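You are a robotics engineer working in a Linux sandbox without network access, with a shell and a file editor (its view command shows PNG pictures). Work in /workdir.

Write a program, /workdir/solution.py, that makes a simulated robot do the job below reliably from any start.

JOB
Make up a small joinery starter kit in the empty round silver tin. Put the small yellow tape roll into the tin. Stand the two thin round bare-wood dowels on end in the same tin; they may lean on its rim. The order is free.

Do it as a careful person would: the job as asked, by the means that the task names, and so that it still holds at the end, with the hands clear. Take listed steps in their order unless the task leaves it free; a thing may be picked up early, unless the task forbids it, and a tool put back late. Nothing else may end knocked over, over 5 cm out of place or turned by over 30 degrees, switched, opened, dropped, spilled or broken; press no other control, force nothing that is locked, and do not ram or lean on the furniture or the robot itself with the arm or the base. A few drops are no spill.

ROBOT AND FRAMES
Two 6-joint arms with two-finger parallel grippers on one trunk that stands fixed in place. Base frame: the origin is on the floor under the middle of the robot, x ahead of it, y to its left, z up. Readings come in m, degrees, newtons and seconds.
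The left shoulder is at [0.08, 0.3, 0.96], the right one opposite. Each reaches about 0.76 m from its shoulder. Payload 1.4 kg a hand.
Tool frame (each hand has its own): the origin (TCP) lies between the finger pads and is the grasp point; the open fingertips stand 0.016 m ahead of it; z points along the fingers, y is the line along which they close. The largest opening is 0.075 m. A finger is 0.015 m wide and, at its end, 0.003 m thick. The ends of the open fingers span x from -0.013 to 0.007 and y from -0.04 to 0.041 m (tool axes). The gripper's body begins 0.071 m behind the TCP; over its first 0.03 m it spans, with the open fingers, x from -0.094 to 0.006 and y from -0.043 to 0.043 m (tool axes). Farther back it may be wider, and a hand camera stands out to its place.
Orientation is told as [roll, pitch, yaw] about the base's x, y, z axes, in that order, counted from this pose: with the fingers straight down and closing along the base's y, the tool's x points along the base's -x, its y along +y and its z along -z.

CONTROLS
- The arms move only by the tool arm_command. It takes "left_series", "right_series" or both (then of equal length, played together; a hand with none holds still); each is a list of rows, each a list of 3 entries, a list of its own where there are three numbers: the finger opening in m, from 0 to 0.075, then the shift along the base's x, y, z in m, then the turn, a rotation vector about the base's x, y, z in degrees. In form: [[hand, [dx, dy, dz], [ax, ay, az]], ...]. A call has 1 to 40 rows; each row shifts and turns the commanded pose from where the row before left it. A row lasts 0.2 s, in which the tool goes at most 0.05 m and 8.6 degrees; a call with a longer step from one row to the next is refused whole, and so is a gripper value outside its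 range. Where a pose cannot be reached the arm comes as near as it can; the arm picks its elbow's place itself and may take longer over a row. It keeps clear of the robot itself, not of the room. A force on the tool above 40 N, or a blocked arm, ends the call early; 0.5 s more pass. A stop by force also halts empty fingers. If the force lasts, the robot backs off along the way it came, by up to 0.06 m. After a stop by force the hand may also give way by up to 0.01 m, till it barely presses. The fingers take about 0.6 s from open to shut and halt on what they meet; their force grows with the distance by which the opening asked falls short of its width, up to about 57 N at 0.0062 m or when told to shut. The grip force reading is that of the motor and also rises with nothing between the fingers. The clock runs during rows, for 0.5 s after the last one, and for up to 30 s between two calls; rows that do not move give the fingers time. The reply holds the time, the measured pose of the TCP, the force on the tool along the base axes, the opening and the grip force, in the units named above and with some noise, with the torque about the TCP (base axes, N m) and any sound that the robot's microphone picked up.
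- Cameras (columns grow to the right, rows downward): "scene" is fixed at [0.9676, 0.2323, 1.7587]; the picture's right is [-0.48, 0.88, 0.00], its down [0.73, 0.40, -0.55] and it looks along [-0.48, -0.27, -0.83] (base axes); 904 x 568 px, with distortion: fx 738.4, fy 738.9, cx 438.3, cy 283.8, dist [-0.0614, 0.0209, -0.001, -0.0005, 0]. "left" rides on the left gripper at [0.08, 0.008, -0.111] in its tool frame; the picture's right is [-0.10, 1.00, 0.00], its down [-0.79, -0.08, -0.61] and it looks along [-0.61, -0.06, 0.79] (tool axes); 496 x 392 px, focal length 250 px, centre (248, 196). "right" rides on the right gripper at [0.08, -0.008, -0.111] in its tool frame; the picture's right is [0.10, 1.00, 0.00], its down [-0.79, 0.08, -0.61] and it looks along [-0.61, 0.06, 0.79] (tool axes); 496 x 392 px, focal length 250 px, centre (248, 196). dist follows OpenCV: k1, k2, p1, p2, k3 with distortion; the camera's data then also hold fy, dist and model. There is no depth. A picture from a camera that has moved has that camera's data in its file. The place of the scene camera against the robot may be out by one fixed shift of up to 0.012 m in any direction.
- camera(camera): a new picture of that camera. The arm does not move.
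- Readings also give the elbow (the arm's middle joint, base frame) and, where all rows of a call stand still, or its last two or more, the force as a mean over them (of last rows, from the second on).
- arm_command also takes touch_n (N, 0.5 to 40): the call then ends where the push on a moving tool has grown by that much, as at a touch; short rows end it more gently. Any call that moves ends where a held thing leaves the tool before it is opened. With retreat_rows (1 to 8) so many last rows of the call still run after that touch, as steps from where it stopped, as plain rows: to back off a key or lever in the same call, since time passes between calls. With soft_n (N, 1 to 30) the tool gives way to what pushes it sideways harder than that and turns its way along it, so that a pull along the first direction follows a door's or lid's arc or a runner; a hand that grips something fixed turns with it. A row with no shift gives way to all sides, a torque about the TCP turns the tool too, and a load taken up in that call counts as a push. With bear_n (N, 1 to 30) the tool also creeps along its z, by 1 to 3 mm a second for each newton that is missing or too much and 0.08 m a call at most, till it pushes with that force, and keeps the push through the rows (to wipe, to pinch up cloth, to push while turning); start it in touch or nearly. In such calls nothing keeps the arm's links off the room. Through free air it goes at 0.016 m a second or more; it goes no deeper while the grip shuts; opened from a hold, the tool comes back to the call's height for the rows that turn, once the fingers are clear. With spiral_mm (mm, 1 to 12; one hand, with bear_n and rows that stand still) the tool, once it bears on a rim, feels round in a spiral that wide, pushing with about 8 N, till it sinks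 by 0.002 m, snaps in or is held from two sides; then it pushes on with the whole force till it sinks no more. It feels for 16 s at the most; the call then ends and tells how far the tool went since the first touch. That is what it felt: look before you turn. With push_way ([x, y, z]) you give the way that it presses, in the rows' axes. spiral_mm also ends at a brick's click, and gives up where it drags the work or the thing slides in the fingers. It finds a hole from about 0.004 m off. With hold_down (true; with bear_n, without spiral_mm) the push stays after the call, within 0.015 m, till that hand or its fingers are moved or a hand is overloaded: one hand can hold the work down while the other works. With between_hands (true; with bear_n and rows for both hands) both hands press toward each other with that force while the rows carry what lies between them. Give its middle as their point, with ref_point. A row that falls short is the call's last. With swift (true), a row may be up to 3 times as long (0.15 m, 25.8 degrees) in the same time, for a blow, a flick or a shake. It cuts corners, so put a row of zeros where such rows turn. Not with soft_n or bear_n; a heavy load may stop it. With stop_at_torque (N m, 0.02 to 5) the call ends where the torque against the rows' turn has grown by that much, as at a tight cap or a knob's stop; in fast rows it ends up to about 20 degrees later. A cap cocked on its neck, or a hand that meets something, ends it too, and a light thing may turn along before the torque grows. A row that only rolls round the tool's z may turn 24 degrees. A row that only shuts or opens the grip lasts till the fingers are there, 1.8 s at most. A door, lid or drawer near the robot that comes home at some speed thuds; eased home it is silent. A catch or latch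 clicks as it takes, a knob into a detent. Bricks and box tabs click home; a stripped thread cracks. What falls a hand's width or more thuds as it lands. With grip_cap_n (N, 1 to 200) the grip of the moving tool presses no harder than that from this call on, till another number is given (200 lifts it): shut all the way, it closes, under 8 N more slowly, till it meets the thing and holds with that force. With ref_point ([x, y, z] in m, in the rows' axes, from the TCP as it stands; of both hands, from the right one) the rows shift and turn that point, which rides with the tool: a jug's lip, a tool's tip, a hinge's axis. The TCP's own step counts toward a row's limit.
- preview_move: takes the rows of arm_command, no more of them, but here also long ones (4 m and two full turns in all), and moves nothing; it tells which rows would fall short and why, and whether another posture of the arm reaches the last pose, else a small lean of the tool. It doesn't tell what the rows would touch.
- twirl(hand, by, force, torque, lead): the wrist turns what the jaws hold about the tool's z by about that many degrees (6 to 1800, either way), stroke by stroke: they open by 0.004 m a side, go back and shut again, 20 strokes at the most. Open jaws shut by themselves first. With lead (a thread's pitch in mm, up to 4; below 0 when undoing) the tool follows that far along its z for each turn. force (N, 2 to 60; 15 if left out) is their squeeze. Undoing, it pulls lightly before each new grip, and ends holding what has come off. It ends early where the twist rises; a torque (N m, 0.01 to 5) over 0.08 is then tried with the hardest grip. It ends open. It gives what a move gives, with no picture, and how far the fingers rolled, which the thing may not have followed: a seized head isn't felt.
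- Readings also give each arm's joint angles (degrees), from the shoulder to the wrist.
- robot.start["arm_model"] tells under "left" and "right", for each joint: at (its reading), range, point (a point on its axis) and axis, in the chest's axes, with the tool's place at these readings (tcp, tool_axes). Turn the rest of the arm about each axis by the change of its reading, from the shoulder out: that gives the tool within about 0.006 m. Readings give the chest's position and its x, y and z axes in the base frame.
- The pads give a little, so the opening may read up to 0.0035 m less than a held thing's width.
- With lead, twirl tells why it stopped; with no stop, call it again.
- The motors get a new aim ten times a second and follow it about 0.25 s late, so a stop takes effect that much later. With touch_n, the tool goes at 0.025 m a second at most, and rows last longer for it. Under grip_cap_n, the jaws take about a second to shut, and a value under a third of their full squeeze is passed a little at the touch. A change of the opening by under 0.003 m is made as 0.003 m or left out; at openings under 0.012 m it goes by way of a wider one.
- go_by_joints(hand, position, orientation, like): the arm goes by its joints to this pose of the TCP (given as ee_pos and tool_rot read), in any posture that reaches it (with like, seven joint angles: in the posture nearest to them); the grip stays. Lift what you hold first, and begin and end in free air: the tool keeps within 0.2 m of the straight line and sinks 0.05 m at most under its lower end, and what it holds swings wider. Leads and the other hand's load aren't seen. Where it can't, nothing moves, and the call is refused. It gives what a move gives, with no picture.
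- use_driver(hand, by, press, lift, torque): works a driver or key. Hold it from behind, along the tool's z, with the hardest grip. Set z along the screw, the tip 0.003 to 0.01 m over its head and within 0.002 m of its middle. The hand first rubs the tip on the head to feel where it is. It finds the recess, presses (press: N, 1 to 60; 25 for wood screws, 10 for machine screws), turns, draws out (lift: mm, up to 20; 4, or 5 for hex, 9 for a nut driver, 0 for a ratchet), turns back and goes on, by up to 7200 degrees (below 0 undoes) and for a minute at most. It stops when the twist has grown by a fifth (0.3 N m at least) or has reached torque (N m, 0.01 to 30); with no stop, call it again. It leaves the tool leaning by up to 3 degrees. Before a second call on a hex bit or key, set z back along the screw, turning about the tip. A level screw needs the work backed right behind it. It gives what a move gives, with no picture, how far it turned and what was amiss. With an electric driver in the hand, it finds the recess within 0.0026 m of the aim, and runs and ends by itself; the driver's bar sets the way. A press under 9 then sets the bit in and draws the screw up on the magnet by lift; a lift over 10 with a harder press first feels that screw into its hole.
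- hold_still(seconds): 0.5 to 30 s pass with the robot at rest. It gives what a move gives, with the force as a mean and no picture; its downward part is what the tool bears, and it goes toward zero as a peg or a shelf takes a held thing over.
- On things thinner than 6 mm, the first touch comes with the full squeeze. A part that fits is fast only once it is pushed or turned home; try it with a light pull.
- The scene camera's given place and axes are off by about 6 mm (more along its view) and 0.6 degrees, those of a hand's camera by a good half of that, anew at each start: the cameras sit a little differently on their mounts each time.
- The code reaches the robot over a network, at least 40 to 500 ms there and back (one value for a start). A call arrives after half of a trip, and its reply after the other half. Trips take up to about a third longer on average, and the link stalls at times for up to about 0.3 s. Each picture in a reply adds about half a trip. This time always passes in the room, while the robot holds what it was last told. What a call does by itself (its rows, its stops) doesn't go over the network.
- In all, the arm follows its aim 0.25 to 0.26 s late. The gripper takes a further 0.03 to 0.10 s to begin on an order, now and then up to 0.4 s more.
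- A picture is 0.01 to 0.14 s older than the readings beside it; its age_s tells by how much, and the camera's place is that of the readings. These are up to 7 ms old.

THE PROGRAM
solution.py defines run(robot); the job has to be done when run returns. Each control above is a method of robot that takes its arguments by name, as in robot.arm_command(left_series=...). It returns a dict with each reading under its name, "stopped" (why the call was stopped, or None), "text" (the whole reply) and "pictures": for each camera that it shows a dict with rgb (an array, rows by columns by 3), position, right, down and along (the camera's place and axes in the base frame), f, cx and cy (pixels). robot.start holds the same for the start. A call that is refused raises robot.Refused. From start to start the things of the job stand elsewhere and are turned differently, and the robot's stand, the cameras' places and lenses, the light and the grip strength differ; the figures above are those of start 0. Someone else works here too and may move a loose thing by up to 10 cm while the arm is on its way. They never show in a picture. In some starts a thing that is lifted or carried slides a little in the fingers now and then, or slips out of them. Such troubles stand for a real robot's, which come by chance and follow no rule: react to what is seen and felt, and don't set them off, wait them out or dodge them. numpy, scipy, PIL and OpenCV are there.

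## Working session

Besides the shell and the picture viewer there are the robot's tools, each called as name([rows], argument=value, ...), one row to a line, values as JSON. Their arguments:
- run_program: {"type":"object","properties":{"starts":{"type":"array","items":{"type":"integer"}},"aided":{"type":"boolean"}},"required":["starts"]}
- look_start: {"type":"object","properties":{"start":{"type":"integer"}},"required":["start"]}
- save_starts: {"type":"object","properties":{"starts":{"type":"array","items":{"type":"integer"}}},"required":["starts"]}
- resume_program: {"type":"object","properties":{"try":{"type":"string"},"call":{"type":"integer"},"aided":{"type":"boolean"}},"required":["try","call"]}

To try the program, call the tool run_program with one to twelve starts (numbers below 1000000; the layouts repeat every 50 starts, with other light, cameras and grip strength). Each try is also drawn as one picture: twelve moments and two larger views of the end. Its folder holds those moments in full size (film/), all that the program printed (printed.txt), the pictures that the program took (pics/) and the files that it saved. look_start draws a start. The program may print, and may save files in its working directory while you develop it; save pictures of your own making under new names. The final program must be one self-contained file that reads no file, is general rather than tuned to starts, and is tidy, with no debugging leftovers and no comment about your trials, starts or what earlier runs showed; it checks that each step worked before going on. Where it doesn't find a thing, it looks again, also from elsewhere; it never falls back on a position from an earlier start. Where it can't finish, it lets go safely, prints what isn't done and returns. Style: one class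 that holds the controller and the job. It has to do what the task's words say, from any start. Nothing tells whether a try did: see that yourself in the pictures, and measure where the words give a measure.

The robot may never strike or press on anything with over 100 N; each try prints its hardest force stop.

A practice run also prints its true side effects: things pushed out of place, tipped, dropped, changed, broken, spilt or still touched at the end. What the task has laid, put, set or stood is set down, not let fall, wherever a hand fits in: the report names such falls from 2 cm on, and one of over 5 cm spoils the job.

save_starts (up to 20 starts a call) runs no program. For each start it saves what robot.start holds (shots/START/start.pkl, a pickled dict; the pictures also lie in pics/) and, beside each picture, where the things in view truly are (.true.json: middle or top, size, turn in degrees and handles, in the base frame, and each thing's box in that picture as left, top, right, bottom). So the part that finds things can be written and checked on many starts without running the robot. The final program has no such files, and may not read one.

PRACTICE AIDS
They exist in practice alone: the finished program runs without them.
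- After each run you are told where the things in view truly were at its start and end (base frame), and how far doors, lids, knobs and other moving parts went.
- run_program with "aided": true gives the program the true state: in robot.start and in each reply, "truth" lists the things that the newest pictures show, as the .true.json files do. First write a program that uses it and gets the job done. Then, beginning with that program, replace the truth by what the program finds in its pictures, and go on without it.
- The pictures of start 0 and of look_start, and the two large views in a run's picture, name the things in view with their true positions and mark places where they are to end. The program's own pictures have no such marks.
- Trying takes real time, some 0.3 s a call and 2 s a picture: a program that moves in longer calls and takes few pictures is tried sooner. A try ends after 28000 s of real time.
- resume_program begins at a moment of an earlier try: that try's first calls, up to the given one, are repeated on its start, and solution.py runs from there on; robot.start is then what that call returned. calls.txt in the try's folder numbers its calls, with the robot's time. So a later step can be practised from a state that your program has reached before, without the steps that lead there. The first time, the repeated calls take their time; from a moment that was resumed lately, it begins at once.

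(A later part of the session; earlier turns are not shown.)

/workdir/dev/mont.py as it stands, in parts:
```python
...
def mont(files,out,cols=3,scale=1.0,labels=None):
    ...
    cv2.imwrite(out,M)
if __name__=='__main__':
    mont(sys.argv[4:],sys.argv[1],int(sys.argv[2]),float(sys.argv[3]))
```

```bash
cd /workdir; cat > dev/arm.py <<'E'
import numpy as np
from scipy.spatial.transform import Rotation

UP = np.array([0.0, 0.0, 1.0])
TOOL_DOWN = np.diag([-1.0, 1.0, -1.0])


def turn(axis, degrees):
    """Rotation matrices about one axis; degrees may be an array."""
    return Rotation.from_rotvec(np.multiply.outer(np.radians(degrees), np.asarray(axis, float))).as_matrix()


def about(index, degrees):
    """Rotation matrices about the x, y or z axis for an array of angles of any shape."""
    angle = np.radians(np.asarray(degrees, float))
    i, j = (index + 1) % 3, (index + 2) % 3
    out = np.zeros(angle.shape + (3, 3))
    out[..., index, index] = 1.0
    out[..., i, i] = out[..., j, j] = np.cos(angle)
    out[..., j, i] = np.sin(angle)
    out[..., i, j] = -np.sin(angle)
    return out


class Arm:
    """Closed-form kinematics; joints are yaw, shoulder, elbow, pitch, swing, roll in degrees."""
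    MOVING = [0, 1, 3, 4, 5, 6]
    ZERO = np.array([0.0, 0.0, 0.0, 90.0, 0.0, 90.0, 0.0])
    AHEAD = np.array([[0.0, 0.0, 1.0], [0.0, 1.0, 0.0], [-1.0, 0.0, 0.0]])

    def __init__(self, model, chest):
        spin, shift, points, axes = np.eye(3), np.array(chest, float), [], []
        for k in self.MOVING:
            point, axis = np.array(model['point'][k]), np.array(model['axis'][k])
            points.append(spin @ point + shift)
            axes.append(spin @ axis)
            step = turn(axis / np.linalg.norm(axis), self.ZERO[k] - model['at'][k])
            shift, spin = shift + spin @ (point - step @ point), spin @ step
        tcp = spin @ model['tcp'] + shift
        self.sign = np.sign([axes[k][i] for k, i in enumerate((2, 1, 1, 1, 2, 0))])
        self.base = np.array([points[0][0], points[0][1], points[1][2]])
        wrist = np.array([points[4][0], self.base[1], points[5][2]])
        self.links = np.diff([self.base, points[1], points[2], points[3], wrist], axis=0) * [1, 0, 1]
        self.tool = (tcp - wrist) * [1, 0, 1]
        ends = (np.array(model['range'])[self.MOVING].T - self.ZERO[self.MOVING]) * self.sign
        self.low, self.high = ends.min(0), ends.max(0)

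    def joints(self, reading):
        return (np.array(reading) - self.ZERO)[self.MOVING] * self.sign

    def forward(self, q):
        """Tool place, tool axes and the places of shoulder, elbow, forearm end and wrist."""
        q = np.asarray(q, float)
        yaw = about(2, q[..., 0])
        frames = [yaw] + [yaw @ about(1, q[..., 1:k].sum(-1)) for k in (2, 3, 4)]
        chain = self.base + np.cumsum([f @ link for f, link in zip(frames, self.links)], axis=0)
        hand = frames[-1] @ about(2, q[..., 4]) @ about(0, q[..., 5])
        return chain[-1] + hand @ self.tool, hand @ self.AHEAD, chain

    def inverse(self, place, axes):
        """Joints for tool poses, and the least distance to a joint's end (below 0 if out of reach)."""
        hand = axes @ self.AHEAD.T
        wrist = place - hand @ self.tool - self.base
        yaw = np.degrees(np.arctan2(wrist[..., 1], wrist[..., 0]))
        local = about(2, -yaw) @ hand
        pitch = np.arctan2(-local[..., 2, 0], local[..., 0, 0])
        swing = np.arcsin(np.clip(local[..., 1, 0], -1, 1))
        roll = np.arctan2(-local[..., 1, 2], local[..., 1, 1])
        inner, upper, fore, outer = (complex(link[0], -link[2]) for link in self.links)
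        goal = np.hypot(wrist[..., 0], wrist[..., 1]) - 1j * wrist[..., 2] - inner - outer * np.exp(1j * pitch)
        cosine = (abs(goal) ** 2 - abs(upper) ** 2 - abs(fore) ** 2) / (2 * abs(upper) * abs(fore))
        bend = np.arccos(np.clip(cosine, -1, 1))
        elbow = bend - np.angle(fore / upper)
        shoulder = np.angle(goal / (upper + fore * np.exp(1j * elbow)))
        q = np.stack([yaw, *np.degrees([shoulder, elbow, pitch - shoulder - elbow, swing, roll])], -1)
        room = np.minimum(q - self.low, self.high - q).min(-1)
        return q, np.where(abs(cosine) < 1, np.minimum(room, np.degrees(bend) - 8.0), -90.0)
E
cat > dev/base2.py <<'E'
import pickle,time
def rpy2R(rpy): return Rotation.from_euler('xyz',rpy,degrees=True).as_matrix()@TOOL_DOWN
class Ex:
    def __init__(s,robot):
        s.r=robot; s.last=robot.start; s.log=[('start',None,robot.start)]
        s.arm={h:Arm(robot.start['arm_model'][h],robot.start['chest position']) for h in('left','right')}
        s.cmd={h:s.pose(h) for h in('left','right')}; s.open={'left':.075,'right':.075}
    def pose(s,h): return np.array(s.last[h+'_ee_pos']),rpy2R(s.last[h+'_tool_rot'])
    def call(s,name,**k):
        r=getattr(s.r,name)(**k); s.log.append((name,k,r))
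        if 'left_ee_pos' in r: s.last=r
        return r
    def pic(s,*c):
        for n in c: s.call('camera',camera=n)
    def move(s,h,p,R,step=.03,ang=6,hold=0,op=None,lin=False,quiet=False,**k):
        if op is not None: s.open[h]=op
        A=s.arm[h];p=np.array(p,float); p0,Rr=s.cmd[h]
        q0,_=A.inverse(p0,Rr); q1,m=A.inverse(p,R)
        if m<0: print('UNREACHABLE',h,p,q1.round(),m); return
        for n in range(1,40):
            u=np.linspace(0,1,n+1)
            if lin:
                P=p0+u[:,None]*(p-p0); Q=Rotation.from_rotvec(u[:,None]*Rotation.from_matrix(R@Rr.T).as_rotvec()).as_matrix()@Rr
            else: P,Q,_=A.forward(q0+u[:,None]*(q1-q0))
            d=np.diff(P,axis=0); rv=Rotation.from_matrix(Q[1:]@Q[:-1].transpose(0,2,1)).as_rotvec(degrees=True)
            if np.linalg.norm(d,axis=1).max()<=step and np.linalg.norm(rv,axis=1).max()<=ang: break
        rows=[[s.open[h],a.tolist(),b.tolist()] for a,b in zip(d,rv)]+[[s.open[h],[0,0,0],[0,0,0]]]*hold
        r=s.call('arm_command',**{h+'_series':rows},**k); s.cmd[h]=(p,R)
        q,Q=s.pose(h)
        if not quiet: print(len(s.log)-1,h,'t',r['time'],'to',np.round(p,3),'err',np.round((q-p)*1e3,1),'rot',np.round(Rotation.from_matrix(Q@R.T).as_rotvec(degrees=True),1),'F',r[h+'_force'],'op',r[h+'_opening'],r[h+'_grasp_force'],r['stopped'],[k+':'+str(v) for k,v in r.items() if ('reach' in k or 'sound' in k or 'clear' in k)])
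        return r
    def save(s): pickle.dump(s.log,open('log.pkl','wb'))
def ypr(yaw,pitch,roll=0):
    return about(2,yaw)@about(1,-pitch)@TOOL_DOWN@about(2,roll)
E
cat dev/arm.py dev/base2.py > dev/exlib.py
python3 - <<'E'
import sys;sys.path.insert(0,'dev')
from exlib import *
np.set_printoptions(precision=3,suppress=True,linewidth=160)
L=pickle.load(open('runs/002_start4/log.pkl','rb'))
for h in('left','right'):
  A=Arm(L[0][2]['arm_model'][h],[0,0,.96]); print(A.low,A.high,A.links,A.tool,A.base)
  for n,k,r in L[-8:]:
    if 'left_ee_pos' in r:
        q=A.joints(r[h+'_joint angles']);p,R,ch=A.forward(q)
        print((p-r[h+'_ee_pos'])*1e3,A.inverse(np.array(r[h+'_ee_pos']),rpy2R(r[h+'_tool_rot']))[0]-q)
print(A.inverse(np.array([.36,-.08,1.12]),ypr(90,70,0)))
A=Arm(L[0][2]['arm_model']['left'],[0,0,.96])
for r in (-90,-45,0,45,90): print(A.inverse(np.array([.47,.09,1.09]),ypr(-20,80,r)))
E
```

```text
[-173.  -88.  -88.  -88.  -88. -118.] [148. 118.  85.  88.  88. 118.] [[ 0.02  -0.     0.   ]
 [-0.     0.     0.264]
 [ 0.245 -0.     0.06 ]
 [ 0.074 -0.     0.   ]] [ 0.166 -0.    -0.044] [0.06 0.3  0.96]
[-0.252 -0.335  0.114] [ 0.072  0.114 -0.17   0.146 -0.058  0.098]
[ 0.014  0.23  -0.303] [-0.018  0.012 -0.067  0.04  -0.028 -0.018]
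[ 0.346  0.127 -0.002] [-0.003 -0.043  0.051  0.031 -0.031 -0.002]
[-148.  -88.  -88.  -88.  -88. -118.] [173. 118.  85.  88.  88. 118.] [[ 0.02  -0.     0.   ]
 [-0.     0.     0.264]
 [ 0.245  0.     0.06 ]
 [ 0.074 -0.    -0.   ]] [ 0.166 -0.    -0.044] [ 0.06 -0.3   0.96]
[ 0.038  0.065 -0.137] [-0.013  0.089 -0.118  0.128  0.001 -0.013]
[ 0.061  0.064 -0.664] [-0.013 -0.076 -0.083  0.058  0.002 -0.013]
[ 0.293 -0.037 -0.408] [ 0.006 -0.048 -0.038  0.086  0.002  0.006]
(array([ 14.705,   0.359,   0.843,  53.906,  65.356, -52.501]), array(22.644))
(array([-22.55 ,  -7.604,  42.256, -24.642,   2.512, -90.443]), array(27.557))
(array([-24.967,  -8.347,  35.581, -17.197,   4.892, -45.865]), array(49.419))
(array([-30.743,  -7.496,  31.864, -14.194,  10.578,  -1.887]), array(53.136))
(array([-36.457,  -5.731,  33.197, -17.048,  16.2  ,  42.064]), array(51.803))
(array([-39.025,  -3.857,  38.756, -24.334,  18.725,  86.573]), array(31.427))
```

```bash
cd /workdir; cat dev/exlib.py > solution.py; cat >> solution.py <<'E'
def run(robot):
    e=Ex(robot)
    e.move('left',[.30,.3,1.0],ypr(0,0),lin=True)
    e.move('right',[.30,-.3,1.0],ypr(0,0),lin=True)
    e.move('left',[.48,.08,1.12],ypr(0,90,0))
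    e.move('right',[.41,-.04,1.15],ypr(90,70,0))
    e.pic('right','scene','left')
    for op in (.05,.03,.015,0):
        e.move('left',[.48,.08,1.12],ypr(0,90,0),op=op,hold=3)
        e.pic('left')
    e.pic('right')
    for op in (.015,.075):
      for r in (-90,90):
        e.move('left',[.48,.10,1.12],ypr(0,90,r),op=op)
        e.pic('right','scene')
    e.save()
E
```

```text
(no output)
```

run_program(starts=[7])

```text
start 7: the program ran to its end; ended at 46 s after 28 calls; force stops 0; side effects: none; picture: runs/003_start7/film.png
truly, at the start (base frame, m): insulating tape middle [0.504, -0.29, 0.889], turned 127.0 degrees; scrap tin middle [0.477, -0.112, 0.918], turned -111.0 degrees; beech dowel middle [0.435, 0.143, 0.885], turned -152.0 degrees; beech dowel middle [0.576, 0.069, 0.885], turned 125.0 degrees; pencil middle [0.445, -0.45, 0.884], turned -90.0 degrees; blast gate middle [0.419, 0.53, 0.64], slid to 0.0 (shut 0.0, open 0.07); meter switch middle [0.695, -0.359, 0.91], slid to 0.0 (shut 0.0, open 0.012); moisture meter middle [0.695, -0.406, 0.893], turned -90.0 degrees
truly, at the end (base frame, m): insulating tape middle [0.504, -0.29, 0.889], turned 127.0 degrees; scrap tin middle [0.477, -0.112, 0.918], turned -111.0 degrees; beech dowel middle [0.435, 0.143, 0.885], turned -152.0 degrees; beech dowel middle [0.576, 0.069, 0.885], turned 125.0 degrees
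truly, parts that move: blast gate slides from 0 (shut) to 70 (open) mm: 0 at the start, 0 to 0 on the way, 0 at the end; meter switch slides from 0 (shut) to 12 (open) mm: 0 at the start, 0 to 0 on the way, 0 at the end
1 left t 1.4 to [0.3 0.3 1. ] err [-0.2 -0.6 -3.5] rot [-0.1  0.8 -0.1] F [-2.2, -0.4, -2.5] op 0.075 0.0 None []
2 right t 2.9 to [ 0.3 -0.3  1. ] err [-1.1 -0.7 -4.5] rot [-0.4  0.6  0.3] F [-3.5, 0.8, -3.9] op 0.075 0.0 None []
3 left t 7.1 to [0.48 0.08 1.12] err [ 1.9 -2.2 -2.4] rot [ 0.1  0.6 -0.3] F [5.2, -3.3, 1.1] op 0.075 0.1 None []
4 right t 11.8 to [ 0.41 -0.04  1.15] err [-0.3 -2.6 -2. ] rot [-0.5  0.4 -0.8] F [-8.1, 0.6, -6.4] op 0.075 0.1 None []
8 left t 14.0 to [0.48 0.08 1.12] err [ 1.6 -1.2 -1.6] rot [0.  0.2 0.2] F [2.5, -1.2, 2.3] op 0.0501 0.2 None []
10 left t 15.9 to [0.48 0.08 1.12] err [ 1.6 -1.1 -1.9] rot [0.1 0.2 0.1] F [2.0, -1.0, 0.2] op 0.03 0.0 None []
12 left t 17.7 to [0.48 0.08 1.12] err [ 1.3 -0.9 -2.3] rot [0.1 0.3 0.1] F [1.1, -0.3, -1.2] op 0.015 0.1 None []
14 left t 19.6 to [0.48 0.08 1.12] err [ 1.3 -0.9 -2.2] rot [0.1 0.3 0.1] F [1.5, -1.5, -0.3] op 0.0 39.4 None []
17 left t 23.9 to [0.48 0.1  1.12] err [ 1.6 -2.6 -2.5] rot [0.5 0.4 0.2] F [2.5, -1.9, 0.2] op 0.015 0.0 None []
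20 left t 31.2 to [0.48 0.1  1.12] err [-0.7  2.6 -1.2] rot [ 0.   0.1 -0.1] F [-1.0, 3.1, 0.0] op 0.015 0.0 None []
23 left t 38.5 to [0.48 0.1  1.12] err [ 2.3 -1.4 -2.2] rot [0.6 0.3 0.3] F [1.1, -1.2, -0.6] op 0.075 0.1 None []
26 left t 45.8 to [0.48 0.1  1.12] err [-0.7  1.6 -1. ] rot [ 0.   0.1 -0.2] F [-2.1, 3.1, -1.7] op 0.075 0.1 None []
```

```bash
cd /workdir; python3 - <<'E'
import sys;sys.path.insert(0,'dev')
from exlib import *; import cv2; from mont import mont
L=pickle.load(open('runs/003_start7/log.pkl','rb'))
ims=[];lab=[]
for i,(n,k,r) in enumerate(L):
    if n=='camera' and k['camera']=='right':
        im=r['pictures']['right']['rgb'][::-1,::-1,::-1].astype(np.float32)/255
        ims.append((im[150:]**0.6*255).astype(np.uint8).copy());lab.append(str(i))
mont(ims,'dev/m1.png',2,2,lab)
E
```

```text
(no output)
```

View /workdir/dev/m1.png

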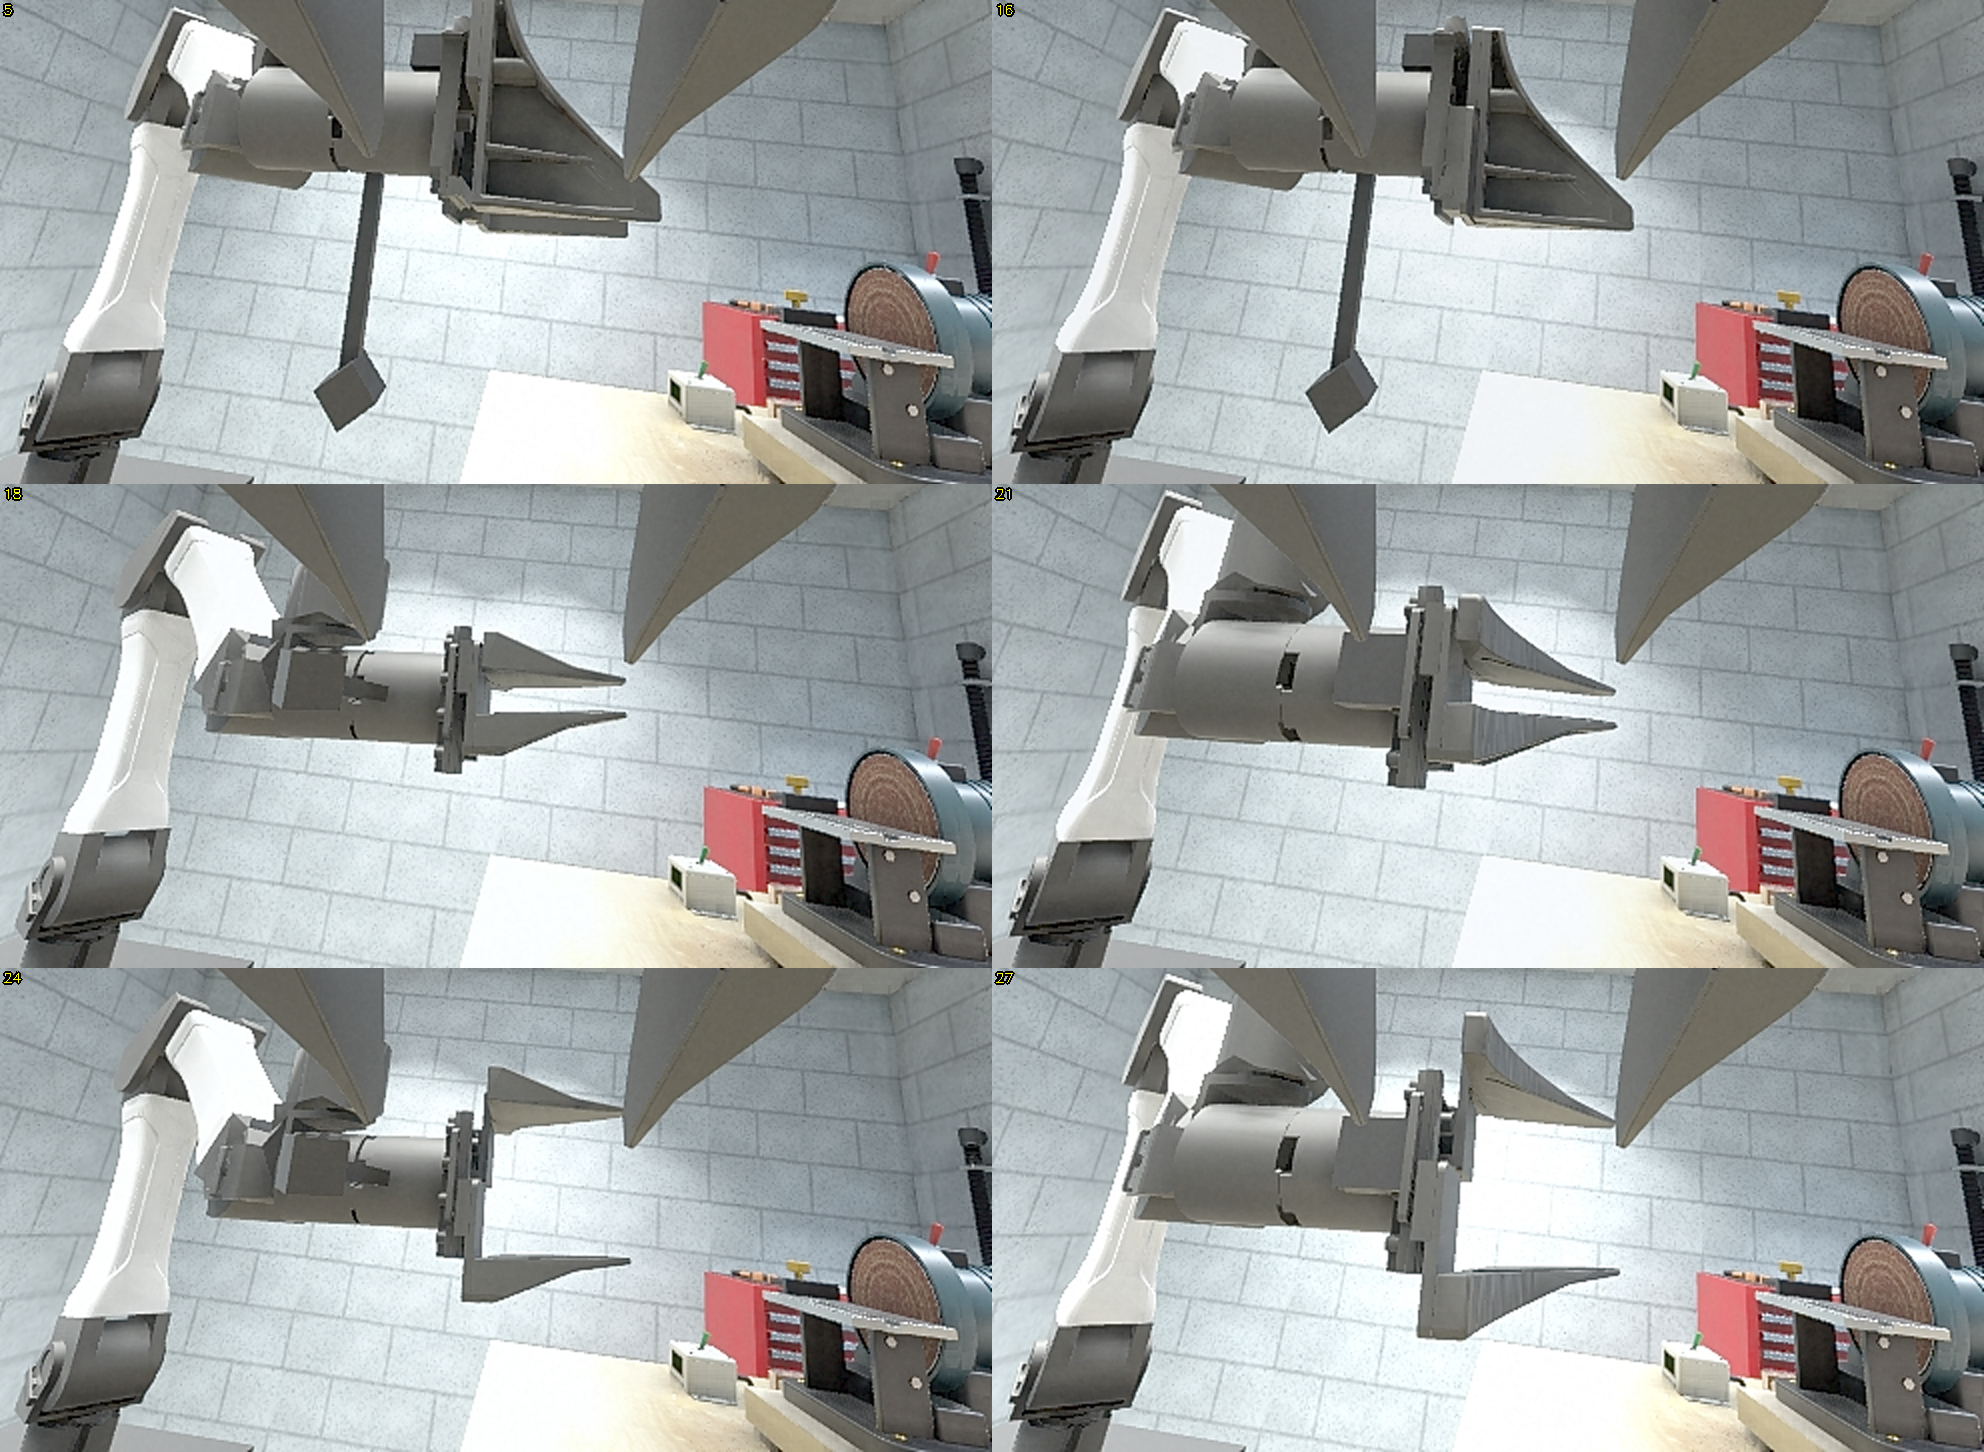

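```bash
cd /workdir; python3 - <<'E'
import sys;sys.path.insert(0,'dev')
from exlib import *; import cv2; from mont import mont
L=pickle.load(open('runs/003_start7/log.pkl','rb'))
def rect(i,plane,off):
    last=[r for n,k,r in L[:i] if 'left_ee_pos' in r][-1]
    p=np.array(last['left_ee_pos']);R=rpy2R(last['left_tool_rot'])
    c=L[i][2]['pictures']['right']
    s=0.0003
    zz,aa=np.meshgrid(np.arange(-.19,.04,s),np.arange(-.12,.13,s))
    P=np.stack([aa,0*aa+off,zz],-1) if plane=='xz' else np.stack([0*aa+off,aa,zz],-1)
    W=P@R.T+p-c['position'];X=W@np.array([c['right'],c['down'],c['along']]).T
    im=cv2.remap(c['rgb'][...,::-1],(X[...,0]/X[...,2]*c['f']+c['cx']-.5).astype('f4'),(X[...,1]/X[...,2]*c['f']+c['cy']-.5).astype('f4'),cv2.INTER_CUBIC)
    im=((im/255.)**.6*255).astype('u1')
    for z in np.arange(-.18,.04,.02):
        u=int((z+.19)/s);cv2.line(im,(u,0),(u,2000),(0,200,0) if abs(z)>1e-6 else (0,0,255),1);cv2.putText(im,'%d'%round(z*1e3),(u+2,30),0,.4,(0,0,255))
    for a in np.arange(-.12,.13,.02):
        v=int((a+.12)/s);cv2.line(im,(0,v),(2000,v),(0,200,0) if abs(a)>1e-6 else (0,0,255),1);cv2.putText(im,'%d'%round(a*1e3),(2,v-2),0,.4,(0,0,255))
    return im
mont([rect(16,'xz',-0.005),rect(18,'yz',0.004)],'dev/m1.png',2,1,['16','18'])
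E
```

```text
(no output)
```

View /workdir/dev/m1.png

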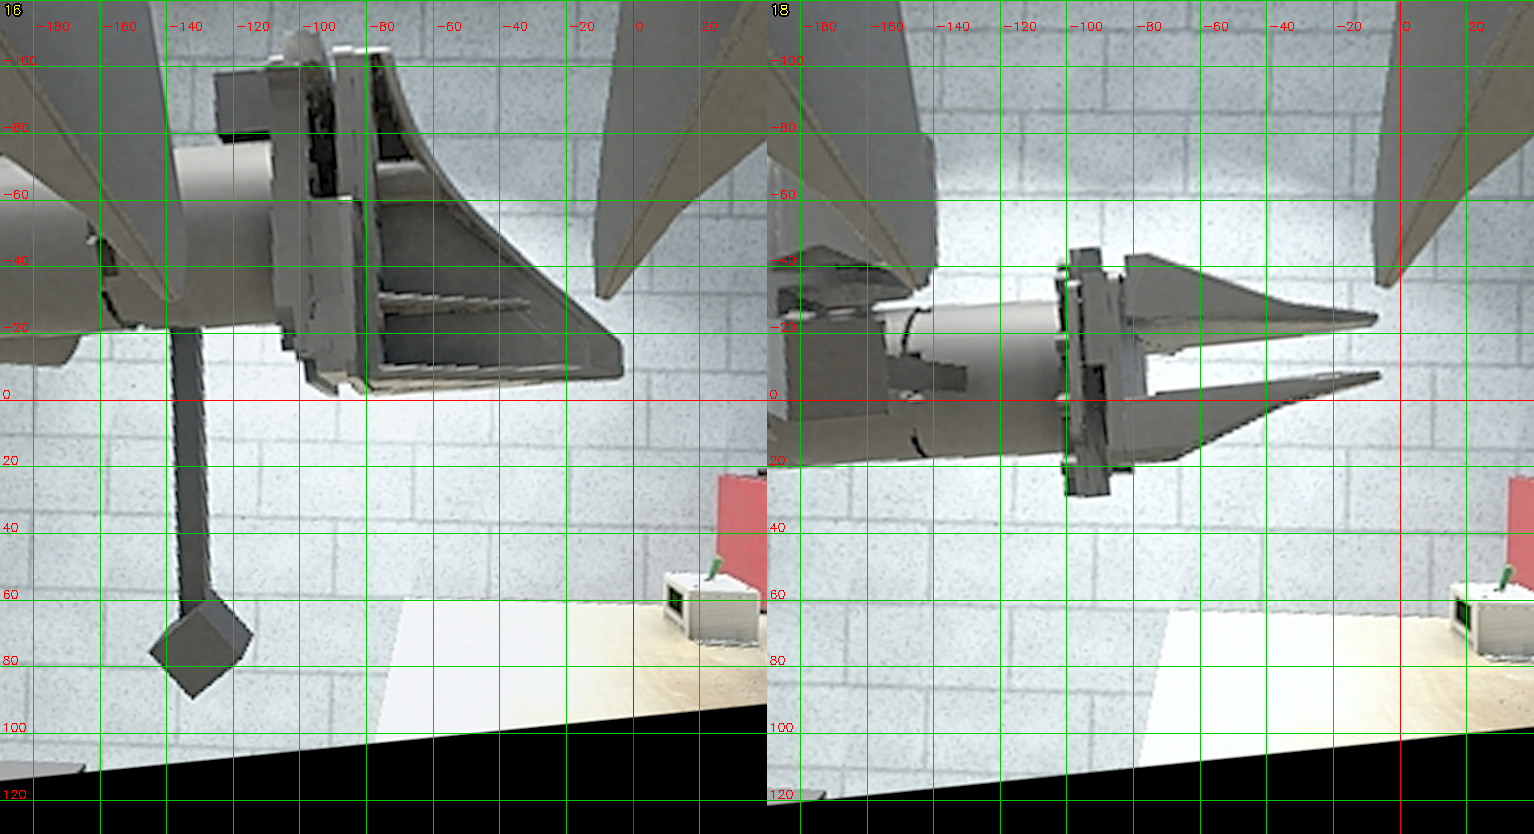

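```bash
cd /workdir; cat dev/exlib.py > solution.py; cat >> solution.py <<'E'
def hull():
    P=[]
    for z,x,t in [(.016,-.005,.003),(-.018,-.039,.007),(-.052,-.094,.02),(-.1,-.098,.02)]:
        P+=[(xx,s*(.0375+t),z) for xx in(x,.007) for s in(-1,1)]
    P+=[(x,y,z) for x in(.07,.105) for y in(-.02,.02) for z in(-.1,-.14)]
    return np.array(P)
def run(robot):
    e=Ex(robot); H=hull()
    tin=[t for t in robot.start['truth'] if 'tin' in t['name'].split()][0]['centre']
    edge=[t for t in robot.start['truth'] if t['name']=='pencil'][0]['centre'][0]
    rng=np.random.default_rng(int(tin[0]*1000))
    e.move('left',[.30,.3,1.0],ypr(0,0),lin=True)
    e.move('right',[.30,-.3,1.0],ypr(0,0),lin=True)
    e.move('left',[.28,.42,1.05],ypr(30,20))
    e.move('right',[.28,-.42,1.05],ypr(-30,20))
    e.pic('scene')
    for h,sg in(('left',1),('right',-1)):
        A=e.arm[h];n=0
        while n<26:
            p=np.array([rng.uniform(.3,.7),sg*rng.uniform(-.12,.3),rng.uniform(1.0,1.12)])
            yaw=np.degrees(np.arctan2(p[1]-A.base[1],p[0]-A.base[0]))
            R=ypr(yaw,rng.uniform(0,70))@about(0,rng.uniform(-40,40))@about(2,rng.uniform(-100,100))
            q,m=A.inverse(p,R)
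            if m<5: continue
            c=p+R@[.08,0,-.111];d=R@[-.26,0,.96]
            if d[2]>-.45: continue
            g=c+d*(.88-c[2])/d[2]
            if not(edge<g[0]<edge+.16 and -.15<sg*g[1]<.3): continue
            q0,_=A.inverse(*e.cmd[h]); P,Q,_=A.forward(q0+np.linspace(0,1,20)[:,None]*(q-q0))
            if abs(q-q0).max()>100: continue
            W=P[:,None]+H@Q.transpose(0,2,1)
            if W[...,2].min()<.99 or (W[...,2][W[...,0]>edge+.15]<1.03).any(): continue
            e.move(h,p,R,step=.045,ang=8,quiet=True); e.pic(h); n+=1
        e.move(h,[.28,sg*.42,1.05],ypr(sg*30,20),step=.045,ang=8)
    e.save()
E
```

```text
(no output)
```

run_program(starts=[4,9,12,16], aided=true)

```text
start 4: the program ran to its end; ended at 159 s after 111 calls; force stops 0; side effects: none; picture: runs/004_start4/film.png
truly, at the start (base frame, m): insulating tape middle [0.441, -0.258, 0.889], turned 63.0 degrees; scrap tin middle [0.439, 0.025, 0.918], turned 131.0 degrees; beech dowel middle [0.585, 0.272, 0.885], turned -62.0 degrees; beech dowel middle [0.595, 0.056, 0.885], turned 72.0 degrees; pencil middle [0.445, -0.45, 0.884], turned -90.0 degrees; blast gate middle [0.419, 0.53, 0.64], slid to 0.0 (shut 0.0, open 0.07); meter switch middle [0.695, -0.359, 0.91], slid to 0.0 (shut 0.0, open 0.012); moisture meter middle [0.695, -0.406, 0.893], turned -90.0 degrees
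truly, at the end (base frame, m): insulating tape middle [0.441, -0.258, 0.889], turned 63.0 degrees; scrap tin middle [0.439, 0.025, 0.918], turned 131.0 degrees; beech dowel middle [0.585, 0.272, 0.885], turned -62.0 degrees; beech dowel middle [0.595, 0.056, 0.885], turned 72.0 degrees; pencil middle [0.445, -0.45, 0.884], turned -90.0 degrees; meter switch middle [0.695, -0.359, 0.91], slid to 0.0 (shut 0.0, open 0.012); moisture meter middle [0.695, -0.406, 0.893], turned -90.0 degrees; blast gate middle [0.419, 0.53, 0.64], slid to 0.0 (shut 0.0, open 0.07)
truly, parts that move: blast gate slides from 0 (shut) to 70 (open) mm: 0 at the start, 0 to 0 on the way, 0 at the end; meter switch slides from 0 (shut) to 12 (open) mm: 0 at the start, 0 to 0 on the way, 0 at the end; sanding disc turns from 0 (shut) to 360 (open) degrees: 0 at the start, 0 to 0 on the way, 0 at the end
1 left t 1.5 to [0.3 0.3 1. ] err [-1.7 -1.5 -5.2] rot [-0.1  0.7 -0.2] F [-1.6, -0.2, -2.3] op 0.075 0.0 None []
2 right t 3.0 to [ 0.3 -0.3  1. ] err [-3.  -1.6 -4.8] rot [-0.2  0.7  0. ] F [0.4, -1.7, -2.5] op 0.075 0.1 None []
3 left t 5.3 to [0.28 0.42 1.05] err [-0.9 -0.3 -1.3] rot [-0.1  0.7 -0.1] F [-0.7, -0.4, -2.5] op 0.075 0.1 None []
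4 right t 7.4 to [ 0.28 -0.42  1.05] err [-0.6  0.1 -1.5] rot [0.2 0.9 0.3] F [-0.3, 1.8, -1.3] op 0.075 0.1 None []
58 left t 84.6 to [0.28 0.42 1.05] err [-1.1 -4.9 -0.3] rot [-0.6 -0.1 -0.1] F [-3.0, -2.0, -4.9] op 0.075 0.1 None []
111 right t 159.0 to [ 0.28 -0.42  1.05] err [3.5 0.1 2.3] rot [-0.4 -0.6 -0.1] F [3.4, -0.6, 2.1] op 0.075 0.0 None []

start 9: the program ran to its end; ended at 180 s after 111 calls; force stops 0; side effects: none; picture: runs/004_start9/film.png
truly, at the start (base frame, m): insulating tape middle [0.525, -0.187, 0.889], turned -66.0 degrees; scrap tin middle [0.515, -0.001, 0.918], turned 179.0 degrees; beech dowel middle [0.488, 0.376, 0.885], turned -52.0 degrees; beech dowel middle [0.546, 0.137, 0.885], turned -62.0 degrees; pencil middle [0.395, -0.35, 0.884], turned -90.0 degrees; moisture meter middle [0.645, -0.306, 0.893], turned -90.0 degrees; meter switch middle [0.645, -0.259, 0.91], slid to 0.0 (shut 0.0, open 0.012); blast gate middle [0.369, 0.63, 0.64], slid to 0.0 (shut 0.0, open 0.07); sanding block middle [0.67, -0.56, 0.895], turned -10.0 degrees
truly, at the end (base frame, m): insulating tape middle [0.525, -0.187, 0.889], turned -66.0 degrees; scrap tin middle [0.515, -0.001, 0.918], turned 179.0 degrees; beech dowel middle [0.488, 0.376, 0.885], turned -52.0 degrees; beech dowel middle [0.546, 0.137, 0.885], turned -62.0 degrees; pencil middle [0.395, -0.35, 0.884], turned -90.0 degrees; moisture meter middle [0.645, -0.306, 0.893], turned -90.0 degrees; meter switch middle [0.645, -0.259, 0.91], slid to 0.0 (shut 0.0, open 0.012); sanding block middle [0.67, -0.56, 0.895], turned -10.0 degrees
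truly, parts that move: meter switch slides from 0 (shut) to 12 (open) mm: 0 at the start, 0 to 0 on the way, 0 at the end; blast gate slides from 0 (shut) to 70 (open) mm: 0 at the start, 0 to 0 on the way, 0 at the end
1 left t 1.5 to [0.3 0.3 1. ] err [-1.2  1.  -2.7] rot [ 0.5  0.4 -0.1] F [-1.9, -0.4, -3.1] op 0.0751 0.0 None []
2 right t 3.1 to [ 0.3 -0.3  1. ] err [ 0.1  0.3 -3. ] rot [0.1 0.6 0.1] F [-3.3, -0.9, -4.1] op 0.0751 0.0 None []
3 left t 5.4 to [0.28 0.42 1.05] err [ 0.6 -0.5 -1.4] rot [-0.1  0.4 -0.5] F [3.6, 1.7, 4.1] op 0.0751 0.2 None []
4 right t 7.7 to [ 0.28 -0.42  1.05] err [-0.4  0.2 -1.7] rot [0.1 0.3 0.3] F [4.0, 0.1, 3.0] op 0.0751 0.1 None []
58 left t 97.5 to [0.28 0.42 1.05] err [0.7 0.5 1.9] rot [ 0.4  0.4 -0.5] F [2.8, 1.5, 3.8] op 0.0751 0.0 None []
111 right t 180.0 to [ 0.28 -0.42  1.05] err [ 2.2  2.1 -1.5] rot [-0.  -0.2  0.5] F [2.7, 0.0, 1.1] op 0.0751 0.0 None []

start 12: the program ran to its end; ended at 138 s after 111 calls; force stops 0; side effects: none; picture: runs/004_start12/film.png
truly, at the start (base frame, m): insulating tape middle [0.559, -0.179, 0.889], turned 61.0 degrees; scrap tin middle [0.475, -0.04, 0.918], turned -88.0 degrees; beech dowel middle [0.454, 0.272, 0.885], turned -44.0 degrees; beech dowel middle [0.581, 0.14, 0.885], turned -127.0 degrees; pencil middle [0.445, -0.4, 0.884], turned -90.0 degrees; meter switch middle [0.695, -0.309, 0.91], slid to 0.0 (shut 0.0, open 0.012); blast gate middle [0.419, 0.58, 0.64], slid to 0.0 (shut 0.0, open 0.07); moisture meter middle [0.695, -0.356, 0.893], turned -90.0 degrees
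truly, at the end (base frame, m): insulating tape middle [0.559, -0.179, 0.889], turned 61.0 degrees; scrap tin middle [0.475, -0.04, 0.918], turned -88.0 degrees; beech dowel middle [0.454, 0.272, 0.885], turned -44.0 degrees; beech dowel middle [0.581, 0.14, 0.885], turned -127.0 degrees; pencil middle [0.445, -0.4, 0.884], turned -90.0 degrees
truly, parts that move: meter switch slides from 0 (shut) to 12 (open) mm: 0 at the start, 0 to 0 on the way, 0 at the end; blast gate slides from 0 (shut) to 70 (open) mm: 0 at the start, 0 to 0 on the way, 0 at the end
1 left t 1.4 to [0.3 0.3 1. ] err [-0.5 -0.8 -4. ] rot [ 0.1  0.5 -0.3] F [0.8, 0.6, -1.6] op 0.0749 0.1 None []
2 right t 2.9 to [ 0.3 -0.3  1. ] err [-1.1  0.7 -4. ] rot [0.3 0.8 0.2] F [-0.1, 1.8, -1.8] op 0.0749 0.0 None []
3 left t 4.9 to [0.28 0.42 1.05] err [-1.5 -0.9 -2.6] rot [-0.2  0.9 -0.3] F [3.5, 0.9, 2.4] op 0.0749 0.1 None []
4 right t 6.9 to [ 0.28 -0.42  1.05] err [ 0.5  0.3 -0.8] rot [0.  0.6 0.2] F [1.3, 0.4, -0.2] op 0.0749 0.0 None []
58 left t 73.1 to [0.28 0.42 1.05] err [ 2.5 -0.8 -0.4] rot [-0.1 -0.2 -0.6] F [3.7, 0.7, 3.1] op 0.0749 0.0 None []
111 right t 138.2 to [ 0.28 -0.42  1.05] err [ 1.6 -0.2 -0.8] rot [-0.3 -0.   0.3] F [0.0, 1.1, -1.9] op 0.0749 0.0 None []

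start 16: the program ran to its end; ended at 155 s after 111 calls; force stops 0; side effects: none; picture: runs/004_start16/film.png
truly, at the start (base frame, m): insulating tape middle [0.559, -0.301, 0.889], turned 131.0 degrees; scrap tin middle [0.508, -0.138, 0.918], turned 58.0 degrees; beech dowel middle [0.579, 0.335, 0.885], turned -101.0 degrees; beech dowel middle [0.549, 0.146, 0.885], turned -4.0 degrees; pencil middle [0.445, -0.4, 0.884], turned -90.0 degrees; meter switch middle [0.695, -0.309, 0.91], slid to 0.0 (shut 0.0, open 0.012); blast gate middle [0.419, 0.58, 0.64], slid to 0.0 (shut 0.0, open 0.07); moisture meter middle [0.695, -0.356, 0.893], turned -90.0 degrees
truly, at the end (base frame, m): insulating tape middle [0.559, -0.301, 0.889], turned 131.0 degrees; scrap tin middle [0.508, -0.138, 0.918], turned 58.0 degrees; beech dowel middle [0.579, 0.335, 0.885], turned -101.0 degrees; beech dowel middle [0.549, 0.146, 0.885], turned -4.0 degrees; pencil middle [0.445, -0.4, 0.884], turned -90.0 degrees; moisture meter middle [0.695, -0.356, 0.893], turned -90.0 degrees
truly, parts that move: meter switch slides from 0 (shut) to 12 (open) mm: 0 at the start, 0 to 0 on the way, 0 at the end; blast gate slides from 0 (shut) to 70 (open) mm: 0 at the start, 0 to 0 on the way, 0 at the end
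1 left t 1.5 to [0.3 0.3 1. ] err [-0.8 -1.3 -4.3] rot [-0.1  0.6 -0.2] F [-3.8, 0.7, -3.5] op 0.075 0.1 None []
2 right t 3.0 to [ 0.3 -0.3  1. ] err [-2.3  0.1 -3.6] rot [ 0.2  0.8 -0. ] F [-0.9, 0.1, -1.5] op 0.075 0.0 None []
3 left t 5.1 to [0.28 0.42 1.05] err [-0.9 -0.1 -2.6] rot [-0.1  0.7  0.1] F [0.2, 0.0, -0.7] op 0.075 0.0 None []
4 right t 7.3 to [ 0.28 -0.42  1.05] err [1.2 0.6 0.7] rot [0.4 0.5 0.4] F [4.3, -1.1, 4.0] op 0.075 0.1 None []
58 left t 78.7 to [0.28 0.42 1.05] err [ 3.6 -0.9  0.6] rot [ 0.1 -0.3 -0.2] F [3.6, 1.4, 3.9] op 0.075 0.1 None []
111 right t 154.4 to [ 0.28 -0.42  1.05] err [ 3.5 -3.2  0.4] rot [-0.6 -0.1  0.4] F [2.6, -0.2, 0.4] op 0.075 0.2 None []
```

```bash
cd /workdir; cat > dev/tex.py <<'E'
import sys;sys.path.insert(0,'/workdir/dev')
from exlib import *; import cv2; from mont import mont
np.set_printoptions(precision=2,suppress=True,linewidth=170)
ZB=.88
class V:
    def __init__(s,c,last=None,h=None):
        s.c=c;s.rgb=c['rgb'];s.p=np.array(c['position']);s.R=Rotation.from_matrix(np.array([c['right'],c['down'],c['along']]).T).as_matrix();s.last=last;s.h=h
        s.f=np.array([c['f'],c.get('fy',c['f'])]);s.cc=np.array([c['cx'],c['cy']])-.5;s.dist=c.get('dist')
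    def proj(s,P):
        X=(P-s.p)@s.R; z=np.maximum(X[...,2:],1e-3);u=X[...,:2]/z
        if s.dist is not None:
            k1,k2,p1,p2,k3=s.dist;x,y=u[...,0],u[...,1];r=x*x+y*y;g=1+k1*r+k2*r*r+k3*r**3
            u=np.stack([x*g+2*p1*x*y+p2*(r+2*x*x),y*g+p1*(r+2*y*y)+2*p2*x*y],-1)
        return u*s.f+s.cc
    def ortho(s,x0=.3,x1=.8,y0=-.5,y1=.5,res=.001,z=ZB):
        X,Y=np.meshgrid(np.arange(x0,x1,res),np.arange(y0,y1,res),indexing='ij')
        P=np.stack([X,Y,0*X+z],-1);u=s.proj(P).astype('f4')
        im=cv2.remap(s.rgb,u[...,0],u[...,1],cv2.INTER_CUBIC)
        ok=(u[...,0]>1)&(u[...,1]>1)&(u[...,0]<s.rgb.shape[1]-2)&(u[...,1]<s.rgb.shape[0]-2)
        return im,ok,P,u
def views(run):
    L=pickle.load(open(run+'/log.pkl','rb'));out=[];last=None
    for n,k,r in L:
        if 'left_ee_pos' in r:last=r
        if n=='camera': out.append(V(r['pictures'][k['camera']],last,k['camera']))
    return L,out
def norm(im,ok):
    g=np.log(im.astype('f4').mean(-1)+8);m=(ok&(im.mean(-1)>70)&(im[...,2]<250)).astype('f4')
    m=cv2.erode(m,np.ones((5,5)))
    b=lambda a,s:cv2.GaussianBlur(a*m,(0,0),s)/(cv2.GaussianBlur(m,(0,0),s)+1e-6)
    d=b(g,.8)-b(g,5);d=d/np.sqrt(b(d*d,12)+1e-4)*m
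    return d,m
if __name__=='__main__':
    L,W=views('runs/004_start4')
    ims=[]
    for v in [W[0],W[1],W[2],W[3],W[4],W[5]]:
        im,ok,P,u=v.ortho(y0=-.2,y1=.45);d,m=norm(im,ok);ims.append(np.clip(128+45*d,0,255).astype('u1')[...,None].repeat(3,-1))
    mont(ims,'dev/m1.png',3,1)
E
python3 dev/tex.py
```

```text
(no output)
```

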